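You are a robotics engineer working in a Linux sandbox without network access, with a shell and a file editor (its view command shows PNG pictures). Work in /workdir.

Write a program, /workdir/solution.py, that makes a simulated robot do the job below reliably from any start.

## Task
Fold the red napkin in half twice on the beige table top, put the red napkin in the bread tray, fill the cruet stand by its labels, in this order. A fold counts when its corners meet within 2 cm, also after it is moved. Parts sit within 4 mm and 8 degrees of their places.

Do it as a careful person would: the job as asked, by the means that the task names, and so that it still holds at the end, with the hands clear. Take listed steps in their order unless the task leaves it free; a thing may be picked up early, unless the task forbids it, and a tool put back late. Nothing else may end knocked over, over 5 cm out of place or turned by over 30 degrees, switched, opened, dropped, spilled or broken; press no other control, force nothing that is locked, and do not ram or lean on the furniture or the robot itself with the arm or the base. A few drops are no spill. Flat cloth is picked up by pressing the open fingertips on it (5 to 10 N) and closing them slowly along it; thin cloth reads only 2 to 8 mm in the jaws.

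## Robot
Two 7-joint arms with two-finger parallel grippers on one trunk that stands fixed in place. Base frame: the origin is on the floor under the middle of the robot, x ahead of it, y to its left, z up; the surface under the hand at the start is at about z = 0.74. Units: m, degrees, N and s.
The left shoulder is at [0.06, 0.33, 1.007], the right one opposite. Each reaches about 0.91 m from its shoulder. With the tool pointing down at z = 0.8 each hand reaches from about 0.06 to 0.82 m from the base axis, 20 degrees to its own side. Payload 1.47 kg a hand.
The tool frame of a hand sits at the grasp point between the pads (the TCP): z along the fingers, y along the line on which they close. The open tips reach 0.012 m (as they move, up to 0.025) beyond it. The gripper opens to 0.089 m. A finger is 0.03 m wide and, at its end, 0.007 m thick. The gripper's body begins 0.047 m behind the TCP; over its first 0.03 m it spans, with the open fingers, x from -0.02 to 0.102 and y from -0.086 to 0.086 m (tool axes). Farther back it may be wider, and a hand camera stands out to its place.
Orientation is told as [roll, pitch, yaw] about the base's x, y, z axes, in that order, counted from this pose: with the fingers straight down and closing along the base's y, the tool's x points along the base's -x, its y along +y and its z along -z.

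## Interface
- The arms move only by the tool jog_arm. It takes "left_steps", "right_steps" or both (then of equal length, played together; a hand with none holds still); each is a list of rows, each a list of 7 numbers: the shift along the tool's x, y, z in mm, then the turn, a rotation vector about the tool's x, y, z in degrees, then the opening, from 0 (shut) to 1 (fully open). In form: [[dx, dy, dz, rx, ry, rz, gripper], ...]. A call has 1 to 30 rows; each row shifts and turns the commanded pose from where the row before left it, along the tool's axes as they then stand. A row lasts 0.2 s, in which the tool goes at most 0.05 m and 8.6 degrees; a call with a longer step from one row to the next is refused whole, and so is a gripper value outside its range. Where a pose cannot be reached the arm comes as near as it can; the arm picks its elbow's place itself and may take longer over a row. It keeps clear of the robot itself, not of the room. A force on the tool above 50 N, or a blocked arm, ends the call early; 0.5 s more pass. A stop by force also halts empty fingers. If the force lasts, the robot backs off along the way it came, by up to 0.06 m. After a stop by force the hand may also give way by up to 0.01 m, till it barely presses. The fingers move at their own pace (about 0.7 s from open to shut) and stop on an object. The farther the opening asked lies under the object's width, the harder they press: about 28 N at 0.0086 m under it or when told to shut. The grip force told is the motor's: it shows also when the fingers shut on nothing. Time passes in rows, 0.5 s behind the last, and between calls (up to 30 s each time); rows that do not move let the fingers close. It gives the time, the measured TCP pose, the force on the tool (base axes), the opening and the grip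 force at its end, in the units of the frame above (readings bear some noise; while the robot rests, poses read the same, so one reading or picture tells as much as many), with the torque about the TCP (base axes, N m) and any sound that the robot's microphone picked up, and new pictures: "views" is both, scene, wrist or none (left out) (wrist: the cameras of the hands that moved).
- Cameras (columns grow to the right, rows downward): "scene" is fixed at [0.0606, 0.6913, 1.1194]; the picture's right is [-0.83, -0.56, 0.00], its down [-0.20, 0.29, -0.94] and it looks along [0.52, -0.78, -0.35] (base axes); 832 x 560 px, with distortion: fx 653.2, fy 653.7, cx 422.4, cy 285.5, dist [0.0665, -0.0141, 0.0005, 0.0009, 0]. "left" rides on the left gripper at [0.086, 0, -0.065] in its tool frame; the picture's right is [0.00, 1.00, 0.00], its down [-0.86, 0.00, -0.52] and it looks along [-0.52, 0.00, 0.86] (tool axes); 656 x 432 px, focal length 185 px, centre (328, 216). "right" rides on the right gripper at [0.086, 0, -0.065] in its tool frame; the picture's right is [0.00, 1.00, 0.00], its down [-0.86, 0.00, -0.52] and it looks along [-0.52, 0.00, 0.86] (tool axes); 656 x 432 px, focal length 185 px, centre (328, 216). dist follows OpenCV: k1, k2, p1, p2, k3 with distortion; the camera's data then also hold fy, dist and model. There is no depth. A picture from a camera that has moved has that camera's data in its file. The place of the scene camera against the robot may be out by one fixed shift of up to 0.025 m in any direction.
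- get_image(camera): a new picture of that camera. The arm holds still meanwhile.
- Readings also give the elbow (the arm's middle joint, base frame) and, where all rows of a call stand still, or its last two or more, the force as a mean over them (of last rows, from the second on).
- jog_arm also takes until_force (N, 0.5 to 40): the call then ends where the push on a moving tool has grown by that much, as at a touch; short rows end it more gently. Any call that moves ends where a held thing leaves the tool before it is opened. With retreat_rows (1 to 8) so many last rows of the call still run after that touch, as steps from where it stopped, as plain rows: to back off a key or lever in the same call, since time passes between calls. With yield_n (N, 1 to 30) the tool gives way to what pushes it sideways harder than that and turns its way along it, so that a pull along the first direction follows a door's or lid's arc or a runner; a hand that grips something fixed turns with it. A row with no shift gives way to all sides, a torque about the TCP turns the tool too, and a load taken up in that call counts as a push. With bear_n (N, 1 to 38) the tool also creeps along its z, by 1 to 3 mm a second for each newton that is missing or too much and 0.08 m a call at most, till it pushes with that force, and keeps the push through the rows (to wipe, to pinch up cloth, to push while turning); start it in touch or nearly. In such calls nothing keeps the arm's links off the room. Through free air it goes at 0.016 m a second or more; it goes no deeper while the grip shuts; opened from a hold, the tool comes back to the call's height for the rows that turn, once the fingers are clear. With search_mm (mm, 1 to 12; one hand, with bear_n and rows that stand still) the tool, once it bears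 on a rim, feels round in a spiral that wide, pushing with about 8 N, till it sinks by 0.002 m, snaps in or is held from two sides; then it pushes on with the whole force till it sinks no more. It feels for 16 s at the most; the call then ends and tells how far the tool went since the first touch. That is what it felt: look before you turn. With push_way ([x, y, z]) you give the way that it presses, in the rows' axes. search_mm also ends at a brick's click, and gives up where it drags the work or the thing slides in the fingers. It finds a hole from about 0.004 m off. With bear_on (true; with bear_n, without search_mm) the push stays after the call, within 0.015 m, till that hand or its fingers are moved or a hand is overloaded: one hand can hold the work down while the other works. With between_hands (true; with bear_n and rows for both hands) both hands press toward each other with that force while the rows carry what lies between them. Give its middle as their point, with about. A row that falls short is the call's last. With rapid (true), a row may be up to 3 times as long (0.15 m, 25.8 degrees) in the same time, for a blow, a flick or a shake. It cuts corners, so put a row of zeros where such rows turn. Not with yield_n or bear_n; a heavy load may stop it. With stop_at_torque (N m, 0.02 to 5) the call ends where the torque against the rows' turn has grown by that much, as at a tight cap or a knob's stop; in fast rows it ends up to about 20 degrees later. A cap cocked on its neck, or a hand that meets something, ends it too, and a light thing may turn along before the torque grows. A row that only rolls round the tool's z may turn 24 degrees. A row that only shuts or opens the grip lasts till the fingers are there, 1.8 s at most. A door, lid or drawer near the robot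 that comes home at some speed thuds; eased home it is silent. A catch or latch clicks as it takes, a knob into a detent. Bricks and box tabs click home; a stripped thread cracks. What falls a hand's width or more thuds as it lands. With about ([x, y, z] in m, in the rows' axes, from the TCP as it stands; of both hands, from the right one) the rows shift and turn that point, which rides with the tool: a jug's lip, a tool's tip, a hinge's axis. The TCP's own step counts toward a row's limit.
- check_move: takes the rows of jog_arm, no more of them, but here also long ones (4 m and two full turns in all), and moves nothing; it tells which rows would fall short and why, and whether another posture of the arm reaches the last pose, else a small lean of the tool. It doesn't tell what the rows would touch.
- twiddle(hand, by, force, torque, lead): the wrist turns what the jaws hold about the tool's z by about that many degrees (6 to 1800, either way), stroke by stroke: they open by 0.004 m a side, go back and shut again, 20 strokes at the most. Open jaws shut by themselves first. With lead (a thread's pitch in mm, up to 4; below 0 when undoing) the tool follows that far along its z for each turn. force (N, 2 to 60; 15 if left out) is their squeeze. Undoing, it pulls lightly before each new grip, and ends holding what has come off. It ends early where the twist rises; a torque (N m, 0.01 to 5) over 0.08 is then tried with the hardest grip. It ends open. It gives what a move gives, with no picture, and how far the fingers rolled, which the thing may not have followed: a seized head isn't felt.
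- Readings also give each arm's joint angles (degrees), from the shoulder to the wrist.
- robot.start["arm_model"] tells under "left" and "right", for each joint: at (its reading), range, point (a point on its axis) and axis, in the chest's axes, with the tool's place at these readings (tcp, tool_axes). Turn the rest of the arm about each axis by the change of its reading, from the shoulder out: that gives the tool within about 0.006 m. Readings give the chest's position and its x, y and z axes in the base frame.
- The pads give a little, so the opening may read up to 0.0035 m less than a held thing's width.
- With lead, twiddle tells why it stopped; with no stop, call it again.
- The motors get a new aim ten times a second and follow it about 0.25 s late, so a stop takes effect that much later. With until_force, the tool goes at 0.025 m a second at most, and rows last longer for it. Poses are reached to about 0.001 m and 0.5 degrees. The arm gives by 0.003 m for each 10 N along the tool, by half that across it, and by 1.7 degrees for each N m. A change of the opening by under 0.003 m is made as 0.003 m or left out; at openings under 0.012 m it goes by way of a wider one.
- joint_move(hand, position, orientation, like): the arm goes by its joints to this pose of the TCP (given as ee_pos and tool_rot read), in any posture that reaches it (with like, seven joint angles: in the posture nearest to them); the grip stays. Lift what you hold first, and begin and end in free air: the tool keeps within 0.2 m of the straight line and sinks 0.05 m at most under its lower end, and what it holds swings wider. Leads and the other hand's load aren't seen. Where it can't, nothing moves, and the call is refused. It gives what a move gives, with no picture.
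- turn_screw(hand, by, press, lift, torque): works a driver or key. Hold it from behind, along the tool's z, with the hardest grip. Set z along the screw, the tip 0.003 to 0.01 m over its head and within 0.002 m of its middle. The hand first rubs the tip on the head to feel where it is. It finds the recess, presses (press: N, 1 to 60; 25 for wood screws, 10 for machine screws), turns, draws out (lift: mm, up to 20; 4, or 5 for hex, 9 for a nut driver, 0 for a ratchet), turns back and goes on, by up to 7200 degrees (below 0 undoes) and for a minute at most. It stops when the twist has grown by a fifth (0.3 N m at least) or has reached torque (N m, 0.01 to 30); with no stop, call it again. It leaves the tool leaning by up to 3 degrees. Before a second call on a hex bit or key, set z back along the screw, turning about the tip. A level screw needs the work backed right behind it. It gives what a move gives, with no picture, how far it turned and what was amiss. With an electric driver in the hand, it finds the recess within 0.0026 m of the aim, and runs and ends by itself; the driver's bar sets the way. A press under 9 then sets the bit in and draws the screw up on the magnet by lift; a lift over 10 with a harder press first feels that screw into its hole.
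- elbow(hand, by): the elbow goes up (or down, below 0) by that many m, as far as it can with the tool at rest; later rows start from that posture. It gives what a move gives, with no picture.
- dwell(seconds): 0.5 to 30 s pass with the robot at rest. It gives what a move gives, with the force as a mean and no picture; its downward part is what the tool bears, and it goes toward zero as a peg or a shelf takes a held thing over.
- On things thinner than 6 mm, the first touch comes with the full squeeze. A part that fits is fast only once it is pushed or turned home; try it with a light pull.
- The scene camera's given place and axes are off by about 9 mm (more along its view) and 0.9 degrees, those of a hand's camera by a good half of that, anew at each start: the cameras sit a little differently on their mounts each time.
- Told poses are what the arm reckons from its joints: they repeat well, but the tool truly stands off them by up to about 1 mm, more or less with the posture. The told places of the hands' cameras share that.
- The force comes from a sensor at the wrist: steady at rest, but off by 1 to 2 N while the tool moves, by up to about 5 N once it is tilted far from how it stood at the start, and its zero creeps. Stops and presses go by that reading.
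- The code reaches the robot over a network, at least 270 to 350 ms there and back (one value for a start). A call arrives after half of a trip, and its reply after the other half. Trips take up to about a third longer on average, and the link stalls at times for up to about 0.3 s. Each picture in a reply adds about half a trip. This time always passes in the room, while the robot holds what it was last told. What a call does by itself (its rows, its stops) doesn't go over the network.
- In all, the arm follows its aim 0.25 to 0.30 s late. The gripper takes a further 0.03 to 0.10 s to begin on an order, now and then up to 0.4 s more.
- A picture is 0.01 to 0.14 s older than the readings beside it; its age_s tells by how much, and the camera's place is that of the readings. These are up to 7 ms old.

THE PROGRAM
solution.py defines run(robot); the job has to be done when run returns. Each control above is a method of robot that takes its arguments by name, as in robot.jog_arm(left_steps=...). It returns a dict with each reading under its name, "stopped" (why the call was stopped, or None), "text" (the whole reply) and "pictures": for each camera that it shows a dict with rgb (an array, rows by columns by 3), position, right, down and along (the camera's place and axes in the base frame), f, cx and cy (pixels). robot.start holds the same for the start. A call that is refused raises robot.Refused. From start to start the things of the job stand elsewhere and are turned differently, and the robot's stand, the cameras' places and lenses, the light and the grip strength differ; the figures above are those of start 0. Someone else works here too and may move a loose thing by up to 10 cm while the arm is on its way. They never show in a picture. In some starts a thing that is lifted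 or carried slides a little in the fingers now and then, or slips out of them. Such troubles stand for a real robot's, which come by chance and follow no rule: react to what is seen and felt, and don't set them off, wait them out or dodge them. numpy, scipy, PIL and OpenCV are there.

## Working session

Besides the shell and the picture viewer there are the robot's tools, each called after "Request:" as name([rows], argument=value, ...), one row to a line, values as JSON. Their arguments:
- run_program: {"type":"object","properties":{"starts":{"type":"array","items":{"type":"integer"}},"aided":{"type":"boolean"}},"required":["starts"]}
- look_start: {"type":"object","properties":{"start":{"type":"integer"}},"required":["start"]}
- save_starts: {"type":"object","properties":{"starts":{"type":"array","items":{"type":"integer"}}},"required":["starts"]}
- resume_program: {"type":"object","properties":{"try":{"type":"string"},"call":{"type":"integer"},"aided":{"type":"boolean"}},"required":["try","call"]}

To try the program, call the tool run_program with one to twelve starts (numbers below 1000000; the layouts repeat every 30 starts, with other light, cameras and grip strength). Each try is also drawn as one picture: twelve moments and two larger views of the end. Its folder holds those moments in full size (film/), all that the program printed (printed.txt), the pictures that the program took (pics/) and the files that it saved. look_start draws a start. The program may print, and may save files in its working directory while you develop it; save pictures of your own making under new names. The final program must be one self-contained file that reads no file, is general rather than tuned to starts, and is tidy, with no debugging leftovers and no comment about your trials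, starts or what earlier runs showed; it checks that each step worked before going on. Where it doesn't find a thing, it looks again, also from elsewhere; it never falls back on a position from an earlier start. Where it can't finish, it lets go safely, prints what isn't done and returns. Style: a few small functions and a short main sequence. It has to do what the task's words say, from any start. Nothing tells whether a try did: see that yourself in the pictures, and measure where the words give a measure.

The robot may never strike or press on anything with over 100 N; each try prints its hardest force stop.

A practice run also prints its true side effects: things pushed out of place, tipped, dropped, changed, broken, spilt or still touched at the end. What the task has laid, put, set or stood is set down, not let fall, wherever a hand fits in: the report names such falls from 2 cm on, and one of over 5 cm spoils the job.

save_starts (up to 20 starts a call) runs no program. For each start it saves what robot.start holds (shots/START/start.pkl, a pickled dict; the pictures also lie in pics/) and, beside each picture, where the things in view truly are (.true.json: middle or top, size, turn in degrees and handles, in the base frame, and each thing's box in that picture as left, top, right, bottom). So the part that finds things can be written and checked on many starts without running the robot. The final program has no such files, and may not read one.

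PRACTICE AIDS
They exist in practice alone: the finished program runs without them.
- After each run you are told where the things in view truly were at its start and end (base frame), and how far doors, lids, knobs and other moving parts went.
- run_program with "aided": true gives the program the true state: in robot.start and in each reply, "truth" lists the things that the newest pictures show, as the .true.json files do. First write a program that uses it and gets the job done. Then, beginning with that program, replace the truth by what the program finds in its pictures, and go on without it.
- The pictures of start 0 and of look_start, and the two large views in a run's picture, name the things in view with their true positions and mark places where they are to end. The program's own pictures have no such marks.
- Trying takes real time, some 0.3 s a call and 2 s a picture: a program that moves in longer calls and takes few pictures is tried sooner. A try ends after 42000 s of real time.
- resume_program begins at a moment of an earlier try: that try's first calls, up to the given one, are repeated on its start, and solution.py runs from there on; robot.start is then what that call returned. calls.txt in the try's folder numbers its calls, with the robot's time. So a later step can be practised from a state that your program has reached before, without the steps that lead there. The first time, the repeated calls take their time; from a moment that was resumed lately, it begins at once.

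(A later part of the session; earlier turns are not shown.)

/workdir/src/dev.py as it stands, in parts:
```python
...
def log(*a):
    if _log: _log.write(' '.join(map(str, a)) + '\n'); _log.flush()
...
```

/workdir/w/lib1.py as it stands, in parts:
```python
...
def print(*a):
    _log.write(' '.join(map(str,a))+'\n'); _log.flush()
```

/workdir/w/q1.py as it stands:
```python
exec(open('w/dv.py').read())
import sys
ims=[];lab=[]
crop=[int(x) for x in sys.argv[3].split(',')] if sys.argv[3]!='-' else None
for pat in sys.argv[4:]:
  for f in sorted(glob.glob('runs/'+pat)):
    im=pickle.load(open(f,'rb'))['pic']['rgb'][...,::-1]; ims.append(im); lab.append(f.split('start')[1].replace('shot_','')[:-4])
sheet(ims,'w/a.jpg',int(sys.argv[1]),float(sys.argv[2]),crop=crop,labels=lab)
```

```bash
cd /workdir; python3 - <<'E'
import glob,re,numpy as np
R={'True':[],'False':[]}
for run in sorted(glob.glob('runs/0[12]*')):
    k=None
    try: L=open(run+'/log.txt').read().split('\n')
    except: continue
    for l in L:
        if l.startswith('pair'): k=l.split()[1]
        elif l.startswith('ROUND'): k=None
        elif ' pinched ' in l and 'NAP' not in l and k in R: R[k].append(float(l.split()[-1])*1e3)
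for k,v in R.items(): print(k,len(v),np.histogram(v,[0,.6,1.2,2,3,4,5,6,7,8,9,10,11,12,20,100])[0])
E
python3 w/sum.py '026*' 1 | cut -c1-700; python3 w/sum.py '025*' 1 | cut -c1-700; grep -h -A12 'F1' runs/026_start128/log.txt | head -30 | cut -c1-220
```

```text
True 122 [ 0  0 37 74  6  1  0  2  1  0  1  0  0  0  0]
False 70 [ 0  1 14 39 10  1  1  1  1  1  1  0  0  0  0]
026_start128  |R0 #11 a0.206 T w30 w96  |R1 #26 a0.401 H w22 w30  |R2 #39 a0.95 H w22 w19  |R3 #52 a1.039 [320 331 d449/473] S  |R4 #58 a1.04 [318 333 d450/473] w22 w19 laid[19 20] stroked[11 20]  |RF1 #80 a0.493 [11 13] w33 w104 hang<14 31 64> laid<20 35 77>  |RF2 #96 a0.273 <19 39 79> stack0<19 39 79> stack1<19 39 79> w89 w888
026_start139  |R0 #10 a0.227 T w23 w21  |R1 #25 a0.362 T w16 w23  |R2 #40 a0.608 H w29 w39  |R3 #53 a0.728 H w23 w29  |R4 #66 a0.992 [275 330 d433/457] H w21 w75  |R5 #79 a0.982 [289 332 d431/464] H w21 w21  |R6 #92 a1.031 [324 331 d456/472] S  |R7 #98 a1.035 [329 334 d459/477] w21 w21 laid[22 22] stroked[7 15]  |RF1 #120 a0.525 [8 16] w96 w96  |RF2 #136 a0.331 w36 w884
026_start158  |R0 #11 a0.21 T w26 w83  |R1 #26 a0.505 H w20 w20  |R2 #39 a0.969 [324 327 d449/472] S  |R3 #45 a1.012 [321 333 d456/475] w17 w99 laid[62 67] stroked[31 58]  |RF1 #67 a0.534 [30 56] w26 w33 hang<20 47 102> laid<25 49 102>  |RF2 #83 a0.292 <27 48 103> stack0<27 48 103> stack1<27 48 103> w23 w888 again<22 51 111> w23 w888 again<30 48 117> tray<30 48 117>
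026_start165  |R0 #10 a0.201 T w32 w25  |R1 #25 a0.438 H w21 w25  |R2 #38 a0.964 [289 328 d445/450] H w25 w21  |R3 #51 a1.011 [306 334 d458/459] S  |R4 #57 a1.024 [325 332 d461/469] w25 w21 laid[22 29] stroked[4 23]  |RF1 #79 a0.491 [11 19] w25 w101  |RF2 #91 a0.451 [18 18] w29 w104 hang<27 33 81> laid<11 13 90>  |RF2 #107 a0.296 <11 13 89> stack0<11 13 89> stack1<11 13 89> w36 w887 hang<15 25 66> laid<16 17 70> tray<16 17 63>
026_start169  |R0 #10 a0.222 T w17 w19  |R1 #25 a0.344 H w31 w19  |R2 #38 a0.695 H w19 w19  |R3 #51 a0.943 [282 334 d440/455] S  |R4 #57 a0.969 [288 331 d444/453] H w96 w19  |R5 #70 a0.993 [297 336 d451/463] S  |R6 #76 a0.999 [304 336 d451/465] w19 w19 laid[20 22] stroked[6 9]  |RF1 #98 a0.499 [6 14] w101 w108  |RF2 #114 a0.304 w91 w883
026_start195  |R0 #11 a0.207 T w39 w24  |R1 #26 a0.431 H w24 w21  |R2 #39 a1.003 [323 328 d449/472] S  |R3 #45 a1.017 [322 331 d452/474] w24 w24 laid[29 35] stroked[7 21]  |RF1 #67 a0.477 [9 16] w27 w24  |RF2 #79 a0.424 [7 11] w93 w33 hang<27 38 61> laid<17 28 76>  |RF2 #95 a0.276 <18 28 74> stack0<18 28 74> stack1<18 28 74> w57 w885 hang<14 40 57> laid<16 39 64> tray<11 48 65>
025_start8  |R0 #10 a0.201 T w36 w28  |R1 #24 a0.373 H w24 w20  |R2 #36 a0.946 [277 320 d407/431] w20 w20 laid[29 52]  |RF1 #52 a0.485 [26 41] w84 w32 hang[21 37]  |RF2 #71 a0.269 w36 w888 hang<22 26 121> laid<18 26 92> tray<33 43 123>
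025_start38  |R0 #10 a0.213 T w29 w23  |R1 #24 a0.395 H w23 w20  |R2 #37 a0.909 [284 330 d429/452] w20 w23 laid[26 62]  |RF1 #54 a0.526 [6 45] w29 w41 hang[25 31] laid<20 27 59>  |RF2 #73 a0.261 <14 18 32> w35 w887 hang<6 15 27> laid<7 15 28> tray<6 13 33>
025_start45  |R0 #11 a0.206 T w29 w24  |R1 #25 a0.434 H w24 w61  |R2 #38 a0.928 [254 330 d392/455] H w24 w24  |R3 #51 a0.911 H w19 w19  |R4 #64 a0.991 [278 333 d399/472] H SHORT [('left', array([ 0.631,  0.361,  0.847, -1.9  , -0.09 ,  0.303] SHORT [('left', array([ 0.63 ,  0.361,  0.872, -1.9  , -0.09 ,  0.303]  |R5 #69 a0.989 [278 333 d399/472] H w19 w16  |R6 #82 a0.959 [276 335 d397/455] w24 w24 laid[27 46]  |RF1 #99 a0.482 [4 51] w35 w29 hang[24 43] laid<16 32 74>  |RF2 #118 a0.229 <14 30 62> w104 w883 laid<20 42 98> tray<19 43 98>
025_start79 STOP:right hand): the arm was blocked; the commanded pose is now the measur  |R0 #11 a0.215 T w28 w16  |R1 #25 a0.461 H w21 w28  |R2 #37 a0.89 H w23 w23  |R3 #49 a0.959 [320 325 d445/467] w21 w23 laid[26 26]  |RF1 #65 a0.514 [14 20] w23 w87  |RF2 #77 a0.509 [9 20] w28 w60 hang[15 45] half<17 68 134> laid<12 18 77>  |RF2 #96 a0.25 <17 18 80> w32 w888
025_start98  |R0 #11 a0.21 T w27 w27  |R1 #25 a0.458 H w24 w32  |R2 #38 a0.904 H w20 w24  |R3 #51 a1.001 [326 331 d458/472] w24 w24 laid[28 29]  |RF1 #68 a0.518 [8 13] w27 w108  |RF2 #87 a0.286 w20 w888  |RF3 #101 a0.285 w24 w888 REFUSED joint_move it found no way there; nothing moved
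025_start135  |R0 #10 a0.206 T w36 w20  |R1 #24 a0.366 H w20 w24 SHORT [('left', array([ 0.625,  0.319,  0.838, 90.3  ,  0.001, -0.1  ]  |R2 #36 a0.916 [262 316 d371/451] H w24 w20  |R3 #48 a0.967 [281 328 d386/463] H w20 w20  |R4 #60 a1.025 [318 331 d453/469] w24 w20 laid[22 27]  |RF1 #76 a0.523 [14 21] w28 w28 hang[14 27] laid<5 13 44>  |RF2 #95 a0.255 <3 13 28> w125 w888 laid<5 14 42> tray<2 6 26>
ROUND F1 call 80 area 0.493 [0.333 0.16  0.333 0.145] [[0.391, -0.066], [0.705, 0.046], [0.645, 0.193], [0.336, 0.068]]
  NAP  [[0.7, 0.047, 0.747], [0.696, 0.058, 0.752], [0.39, -0.048, 0.743], [0.398, -0.055, 0.741]] top 0.768 mm [ 11  13 319 319 324 324]
#85 t180.7 wall1697 pinched left [  0.507   0.118   0.781 110.293   2.612  -7.35 ] q [ 12.  20.  12. 128.   4.  27. 130.] F [-0.1, 0.2, -0.2] w 0.0033
#85 t180.7 wall1697 pinched right [  0.549   0.01    0.78  -69.4     0.117   0.258] q [ 14.  40.  25.  96. -22.  48. 118.] F [0.4, 0.3, 0.6] w 0.0104
  NAP pinched [[0.68, 0.053, 0.741], [0.674, 0.057, 0.743], [0.409, -0.039, 0.745], [0.413, -0.043, 0.741]] top 0.775 mm [  7   7 280 282 284 286]
#87 t185.6 wall1751 hang left [  0.612   0.158   0.935 110.679   2.582  -7.683] q [  7.  19.   9.  99.   5.  57. 124.] F [0.6, -2.4, -0.5] w 0.0033
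#87 t185.6 wall1751 hang right [  0.649   0.044   0.934 -69.509   6.743   4.233] q [ 17.  46.  26.  62. -20.  68. 111.] F [-0.5, 2.4, 0.2] w 0.0104
  NAP hang [[0.633, 0.077, 0.741], [0.667, 0.049, 0.773], [0.646, 0.034, 0.756], [0.62, 0.082, 0.744]] top 0.929 mm [14 31 47 54 56 64]
#90 t189.5 wall1818 laid left [  0.444   0.097   0.771 110.229   3.208  -7.557] q [ 17.  14.  13. 139.   6.  20. 134.] F [1.0, -1.4, 3.0] w 0.0033
#90 t189.5 wall1818 laid right [  0.484  -0.017   0.771 -69.6     0.316   0.011] q [ 11.  30.  27. 115. -21.  39. 121.] F [-0.6, 2.3, 1.2] w 0.0104
  NAP laid [[0.626, 0.089, 0.741], [0.614, 0.039, 0.741], [0.614, 0.019, 0.741], [0.591, 0.092, 0.741]] top 0.775 mm [20 35 51 58 71 77]
ROUND F2 call 96 area 0.273 [0.146 0.184 0.138 0.159] [[0.472, -0.037], [0.608, 0.015], [0.546, 0.188], [0.428, 0.116]]
  NAP  [[0.633, 0.085, 0.741], [0.616, 0.035, 0.741], [0.615, 0.016, 0.741], [0.595, 0.092, 0.741]] top 0.775 mm [19 39 53 61 71 79]
```

```bash
cd /workdir; grep -n "PINCH" w/f_cloth_mid.py | head -12; python3 w/sum.py '018*' 1 | sed 's/.*|RF1/F1/' | cut -c1-400; for r in 019 020 021 022 023 024; do grep -h -E "VAR|pinched left|NAP (tray|laid)" runs/${r}_start79/log.txt | cut -c1-200 | sed 's/\[\[.*\]\]//'; done; sed -n '/^def pinch/,/^def let_go/p' w/f_cloth_mid.py
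```

```text
6:FINGERTIP, PINCH_WIDTH, PINCH_Z, LAYER = 0.024, 0.04, 0.767, 0.0015
36:    balls, radii = hand_balls(pose[:3] - 0.005 * UP, tool_axes(pose), PINCH_WIDTH)
41:    (left, radii), (right, _) = (hand_balls(pose[:3], tool_axes(pose), PINCH_WIDTH) for pose in poses.values())
45:def pinch(rig, poses, opening=PINCH_WIDTH, force=7, least=0.0006):
62:def let_go(rig, hands, opening=PINCH_WIDTH):
84:    low = PINCH_Z + 0.002 + floor
88:    let_go(rig, holds, PINCH_WIDTH if floor < 0.004 else 0.026)
126:    spots = [next(((at, out) for at, out in end if room_to_pinch(scene, vec(at, PINCH_Z, bearing(out), 0, 0))), None)
136:        poses[hand], holds[hand] = in_reach(arm, vec(at, PINCH_Z, spin, 0, 0), level=True), (offset, spin + turn - 90, 0)
192:    if pinch(rig, hold_poses(rig, holds, middle, PINCH_Z, line, level=True)):
194:        for by, z in ((pull + extra, PINCH_Z + 0.015), (pull, PINCH_Z + 0.002)):
227:    if pinch(rig, hold_poses(rig, holds, middle, PINCH_Z, line, level=True)):
F1 #89 a1.028 [316 336 d462/463]
018_start75  |R0 #11 a0.208 T w16 w19  |R1 #25 a0.59 H w19 w19  |R2 #37 a0.912 [278 323 d433/444] H w19 w19  |R3 #49 a0.984 [289 322 d433/446] H w19 w12  |R4 #61 a0.941 [289 329 d443/450] Hflip w19 w19  |R5 #73 a0.918 H w16 w16  |R6 #85 a0.852 H w19 w24  |R7 #97 a0.927 [271 328 d425/429] H w16 w19 <run_path>.Failed: the napkin does not lie flat
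F1 #58 a0.511 [11 14] SHORT [('left', array([  0.396,   0.167,   0.783, 115.2  ,   4.215,  - w37 w28 hang<9 14 25> laid<4 7 22>  |RF2 #73 a0.268 <5 7 23> w28 w888 hang<23 34 65> laid<18 23 49> tray<18 21 52>
F1 #62 a0.507 [18 29] w36 w27 hang<27 31 61> laid<21 25 58>  |RF2 #77 a0.275 <21 22 55> w20 w888
018_start105  |R0 #11 a0.2 T w53 w20  |R1 #25 a0.347 T w11 w20  |R2 #39 a0.265 T w24 w20  |R3 #53 a0.626 [252 299 d377/407] T w24 w15  |R4 #67 a0.373 T w24 w24  |R5 #81 a0.56 T w29 w15  |R6 #95 a0.312 H w20 w20  |R7 #107 a0.915 [287 320 d423/432] H w24 w20 <run_path>.Failed: the napkin does not lie flat
F1 #61 a0.517 [19 21] w29 w104 hang<27 32 52> laid<18 27 69>  |RF2 #76 a0.267 <18 27 67> w24 w883 hang<17 34 43> laid<15 15 53> tray<15 17 53>
VAR (0.05, -0.008, 1, 10, 4)
#8 t180.8 wall2138 pinched left [  0.425   0.171   0.782 118.593  -3.504  -2.138] q [-11.  10.  33. 142.  -4.  32. 143.] F [0.3, -0.4, -0.2] w 0.0055
  NAP laid  top 0.775 mm [  3  13  14 134 136 138]
VAR (0.06, 0.004, 0, 10, 0)
#8 t179.5 wall128 pinched left [  0.433   0.173   0.786 118.701   0.543  -0.159] q [-14.   9.  36. 143. -11.  30. 150.] F [0.0, -0.3, 0.0] w 0.0
  NAP laid  top 0.755 mm [ 3  4  5 21 22 24]
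VAR (0.06, 0.004, 1, 10, 0)
#8 t181.3 wall145 pinched left [  0.406   0.162   0.784 118.6    -0.08   -0.271] q [-13.   6.  38. 146.  -7.  29. 150.] F [0.3, -0.9, -0.4] w 0.0055
  NAP laid  top 0.773 mm [ 3 11 12 13 16 18]
VAR 0.025
#5 t184.1 wall155 pinched left [  0.447   0.083   0.781 -61.1     0.184  -0.127] q [  6.  18.  26. 131. -14.  33. -18.] F [0.0, -0.1, 0.0] w 0.0039
  NAP tray  top 0.759 mm [ 5 16 17 17 20 30]
VAR 0.02
#5 t184.6 wall161 pinched left [  0.444   0.087   0.782 -61.1    -0.272   0.078] q [  6.  17.  26. 131. -14.  34. -19.] F [-0.1, -0.3, 0.1] w 0.0044
  NAP laid  top 0.785 mm [12 14 15 25 29 36]
  NAP tray  top 0.768 mm [ 9 21 22 23 25 25]
VAR 0.035
#5 t184.4 wall174 pinched left [  0.441   0.069   0.782 -61.4    -0.096   0.176] q [  7.  19.  27. 130. -15.  35. -16.] F [0.0, -0.2, 0.0] w 0.0044
  NAP laid  top 0.781 mm [ 7 17 22 23 28 38]
  NAP tray  top 0.766 mm [ 5 30 34 63 64 76]
def pinch(rig, poses, opening=PINCH_WIDTH, force=7, least=0.0006):
    """Pinch up the cloth at each hand's pose and lift it a little; lets go again unless all hands hold enough."""
    if any(pose is None for pose in poses.values()):
        return False
    if not rig.move({hand: [dict(to=pose + (0, 0, 0.08, 0, 0, 0), opening=opening), dict(to=pose, rows=3)]
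                     for hand, pose in poses.items()}, step=0.048):
        rig.move({hand: dict(opening=0, rows=round(opening / 0.007)) for hand in poses}, bear_n=force)
        rig.move({hand: dict(by=(0, 0, 0.02)) for hand in poses})
        peek(rig, 'pinched', *(poses if force > 7 else ()))
        widths = vec(*map(rig.width, poses))
        if (least < widths).all() and (widths < 0.02).all():
            return True
        rig.move({hand: dict(by=(0, 0, -0.018)) for hand in poses})
    let_go(rig, poses)
    return False


def let_go(rig, hands, opening=PINCH_WIDTH):
```

```bash
cd /workdir; cat w/r2.py; python3 w/r2.py '026*' | cut -c1-220; sed -n '/^def fold/,/^def put_in/p' w/f_cloth_drape.py
```

```text
import re,glob,sys,numpy as np
num=lambda s:[float(x) for x in re.findall(r'-?\d+\.?\d*(?:e-?\d+)?',s)]
for run in sorted(glob.glob('/workdir/runs/'+sys.argv[1])):
    print(run.split('/')[-1]); tg=None; P={}
    for l in open(run+'/log.txt'):
        m=re.search(r' (\w+) (left|right) \[([^\]]*)\]',l)
        if m: P[m[2]]=np.array(num(m[3]))
        if l.startswith('targets'):
            tg=np.array(num(l[:l.index('span')])).reshape(2,2); u=(tg[0]-tg[1])/np.linalg.norm(tg[0]-tg[1]); print('  span',l.split('span')[1].strip()); first=True
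        elif 'NAP' in l and tg is not None:
            c=np.array(num(l[l.index('[['):l.index(']]')])).reshape(4,3); tag=l.split()[1]; tag='end' if tag[0]=='[' else tag
            if first:
                w=np.array([u[1],-u[0]]); hi=c[:,2]>np.median(c[:,2]); w*=np.sign((tg.mean(0)-c[hi,:2].mean(0))@w); first=False; own=np.linalg.norm(c[:,None,:2]-tg,axis=2).argmin(1); 
                if np.linalg.norm(tg[0]-tg[1])<.22: own[:]=np.linalg.norm(c[~hi,:2].mean(0)-tg,axis=1).argmin()
            print('   %-5s'%tag,'  '.join('%s%s(%4.0f %4.0f z%2.0f)'%('H' if hi[i] else 'f','LR'[own[i]],1e3*(c[i,:2]-tg[own[i]])@w,1e3*(c[i,:2]-tg[own[i]])@u*(1-2*own[i]),1e3*(c[i,2]-.74)) for i in np.lexsort((hi,own))))
            if tag=='end': tg=None
026_start128
  span 0.326 0.327
   half  fL(  -4    4 z 6)  HL(-124   -7 z77)  fR(  -4   -9 z 1)  HR(-124   16 z75)
   laid  fL(  -1    4 z 6)  HL( -19    3 z 4)  fR(  -2   -5 z 5)  HR( -21    2 z 1)
   stroked fL(  31   -3 z 7)  HL(  12    1 z 9)  fR(   5   -7 z 1)  HR(  -4   -2 z 4)
   end   fL(  59   -3 z 7)  HL(  47   -2 z12)  fR(  31   -5 z 1)  HR(  21   -1 z 3)
026_start139
  span 0.326 0.319
   half  fL(   1   -0 z 1)  HL(-130   12 z75)  fR(  -0    1 z 3)  HR(-116   -5 z83)
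   laid  fL(   2    0 z 1)  HL( -20    5 z 3)  fR(   3    1 z 3)  HR( -19    1 z 4)
   stroked fL(  34   -2 z 1)  HL(  21    4 z 5)  fR(  10    3 z 2)  HR(   4   -0 z 6)
   end   fL(  35   -2 z 0)  HL(  25    5 z10)  fR(  22    4 z 2)  HR(  16    0 z 6)
026_start158
  span 0.31 0.323
   half  fL( -18    5 z 1)  HL(-108   36 z112)  fR(   5    3 z-1)  HR(-117  -27 z87)
   laid  fL(  19    8 z 1)  HL( -34  -10 z30)  fR(  30    3 z-28)  HR( -28    2 z 5)
   stroked fL(  22    8 z 1)  HL(  -7   -3 z 2)  fR(  35   -0 z-30)  HR( -12    3 z 3)
   end   fL(  47    9 z 1)  HL(  18   -0 z 2)  fR(  55  -15 z-46)  HR(  22    1 z-4)
026_start165
  span 0.327 0.322
   half  fL(   1    6 z11)  HL(-106   11 z75)  fR(   0   -3 z 2)  HR( -97   -2 z79)
   laid  fL(  -1    5 z12)  HL( -20    1 z 2)  fR(   4   -6 z11)  HR( -21    6 z 1)
   stroked fL(  11    1 z 4)  HL(  12   -3 z 5)  fR(   4   -5 z 1)  HR( -16    5 z 1)
   end   fL(  26    3 z 5)  HL(  36   -2 z 5)  fR(  21   -2 z 1)  HR(   3    2 z 1)
026_start169
  span 0.333 0.313
   half  fL(  -8   -3 z11)  HL(-133  -10 z75)  fR(   1   -3 z 3)  HR(-126   12 z76)
   laid  fL(  -1   -3 z 9)  HL( -20   -2 z 2)  fR(   1   -3 z 1)  HR( -19    5 z 3)
   stroked fL(  18   -9 z 2)  HL(  21   -5 z 9)  fR(   6   -2 z 1)  HR(   7    3 z 4)
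   end   fL(  24  -12 z 1)  HL(  26   -4 z12)  fR(  14    1 z 1)  HR(  16    6 z 3)
026_start195
  span 0.324 0.32
   half  fL(   1    2 z 1)  HL(-130   11 z91)  fR(   4    1 z 1)  HR(-118  -13 z78)
   laid  fL(   1    0 z 2)  HL( -34    3 z 9)  fR(   7    1 z 1)  HR( -21   -5 z 2)
   stroked fL(   1    0 z 1)  HL( -18    5 z10)  fR(  15   -1 z 1)  HR(  10   -6 z 2)
   end   fL(  31    6 z 0)  HL(  17    6 z 8)  fR(  61   -1 z-4)  HR(  56   -6 z 1)
def fold(rig, scene, ends, layers, goal_line):
    """Lift the napkin by an edge, lay its lower half down, and set the held corners on the free ones.

    The edge's ends are given anticlockwise. Returns the way that this edge then faces, or None if the pinch failed.
    """
    opening, _, margin, _ = PINCHES[layers]
    outward, taken = -left_of(unit(ends[1] - ends[0])), margin + opening - 0.003
    poses, line, holds = edge_pinch(rig, ends, layers, goal_line)
    if not pinch(rig, poses, layers, outward):
        return None
    side = np.sign(heading(line - 90) @ outward)
    way, swing = side * heading(goal_line - 90), SIDE / 2 - taken
    crease, upright = scene.table + FOLD_AT - SIDE / 4 * way, PINCH_Z + swing
    taut = widened(holds, 0.004)
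    hoist(rig, taut, (line, goal_line), crease + (SIDE / 2 + 0.045) * way, upright + SIDE / 2 + 0.02)
    halfway = crease + 0.55 * swing * way
    carry(rig, taut, [(crease + (SIDE / 2 - 0.005) * way, upright + SIDE / 2 - 0.015, goal_line, 4),
                      (crease - 0.012 * way, upright - 0.005, goal_line, 8),
                      (halfway, PINCH_Z + 0.7 * swing, goal_line, 5)])
    rig.robot.tag = 'half'
    targets = free_corners(rig, halfway, way)
    log('targets', targets.round(3).tolist(), 'span', round(norm(targets[0] - targets[1]), 3), round(norm(ends[0] - ends[1]), 3)); nap('half')
    line = wrap(bearing(targets[0] - targets[1]), goal_line)
    way = side * heading(line - 90)
    holds = widened(holds, min(norm(targets[0] - targets[1]) - norm(ends[0] - ends[1]), 0.004))
    end = targets.mean(0) - taken * way
    carry(rig, holds, [(end - 0.012 * way, PINCH_Z + 0.03, line, 4), (end, PINCH_Z + 0.004, line, 3)])
    peek(rig, 'laid', *holds)
    let_go(rig, holds, layers, way)
    return way


def short_end(rig, scene, napkin):
    """The end of the doubled napkin that the hands take more easily."""
    def strain(ends):
        poses = edge_pinch(rig, ends, 2, FOLD_LINE + 90)[0]
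        if not all(room_to_pinch(scene, pose, PINCHES[2][0]) for pose in poses.values()):
            return np.inf
        return sum(norm(pose[4:]) for pose in poses.values()) + 100 * (not hands_apart(poses))

    return min(napkin.corners()[[[1, 2], [3, 0]]], key=strain)


def put_in_tray(rig, scene, napkin, hem_way, open_way):
```

```bash
cd /workdir; python3 w/q1.py 4 0.75 - '026_start128/shot_0[78]*_[lr]*F1.pkl' '026_start165/shot_07*_[lr]*F1.pkl' '026_start169/shot_09*_[lr]*F1.pkl' '026_start195/shot_06*_[lr]*F1.pkl'
```

```text
(no output)
```

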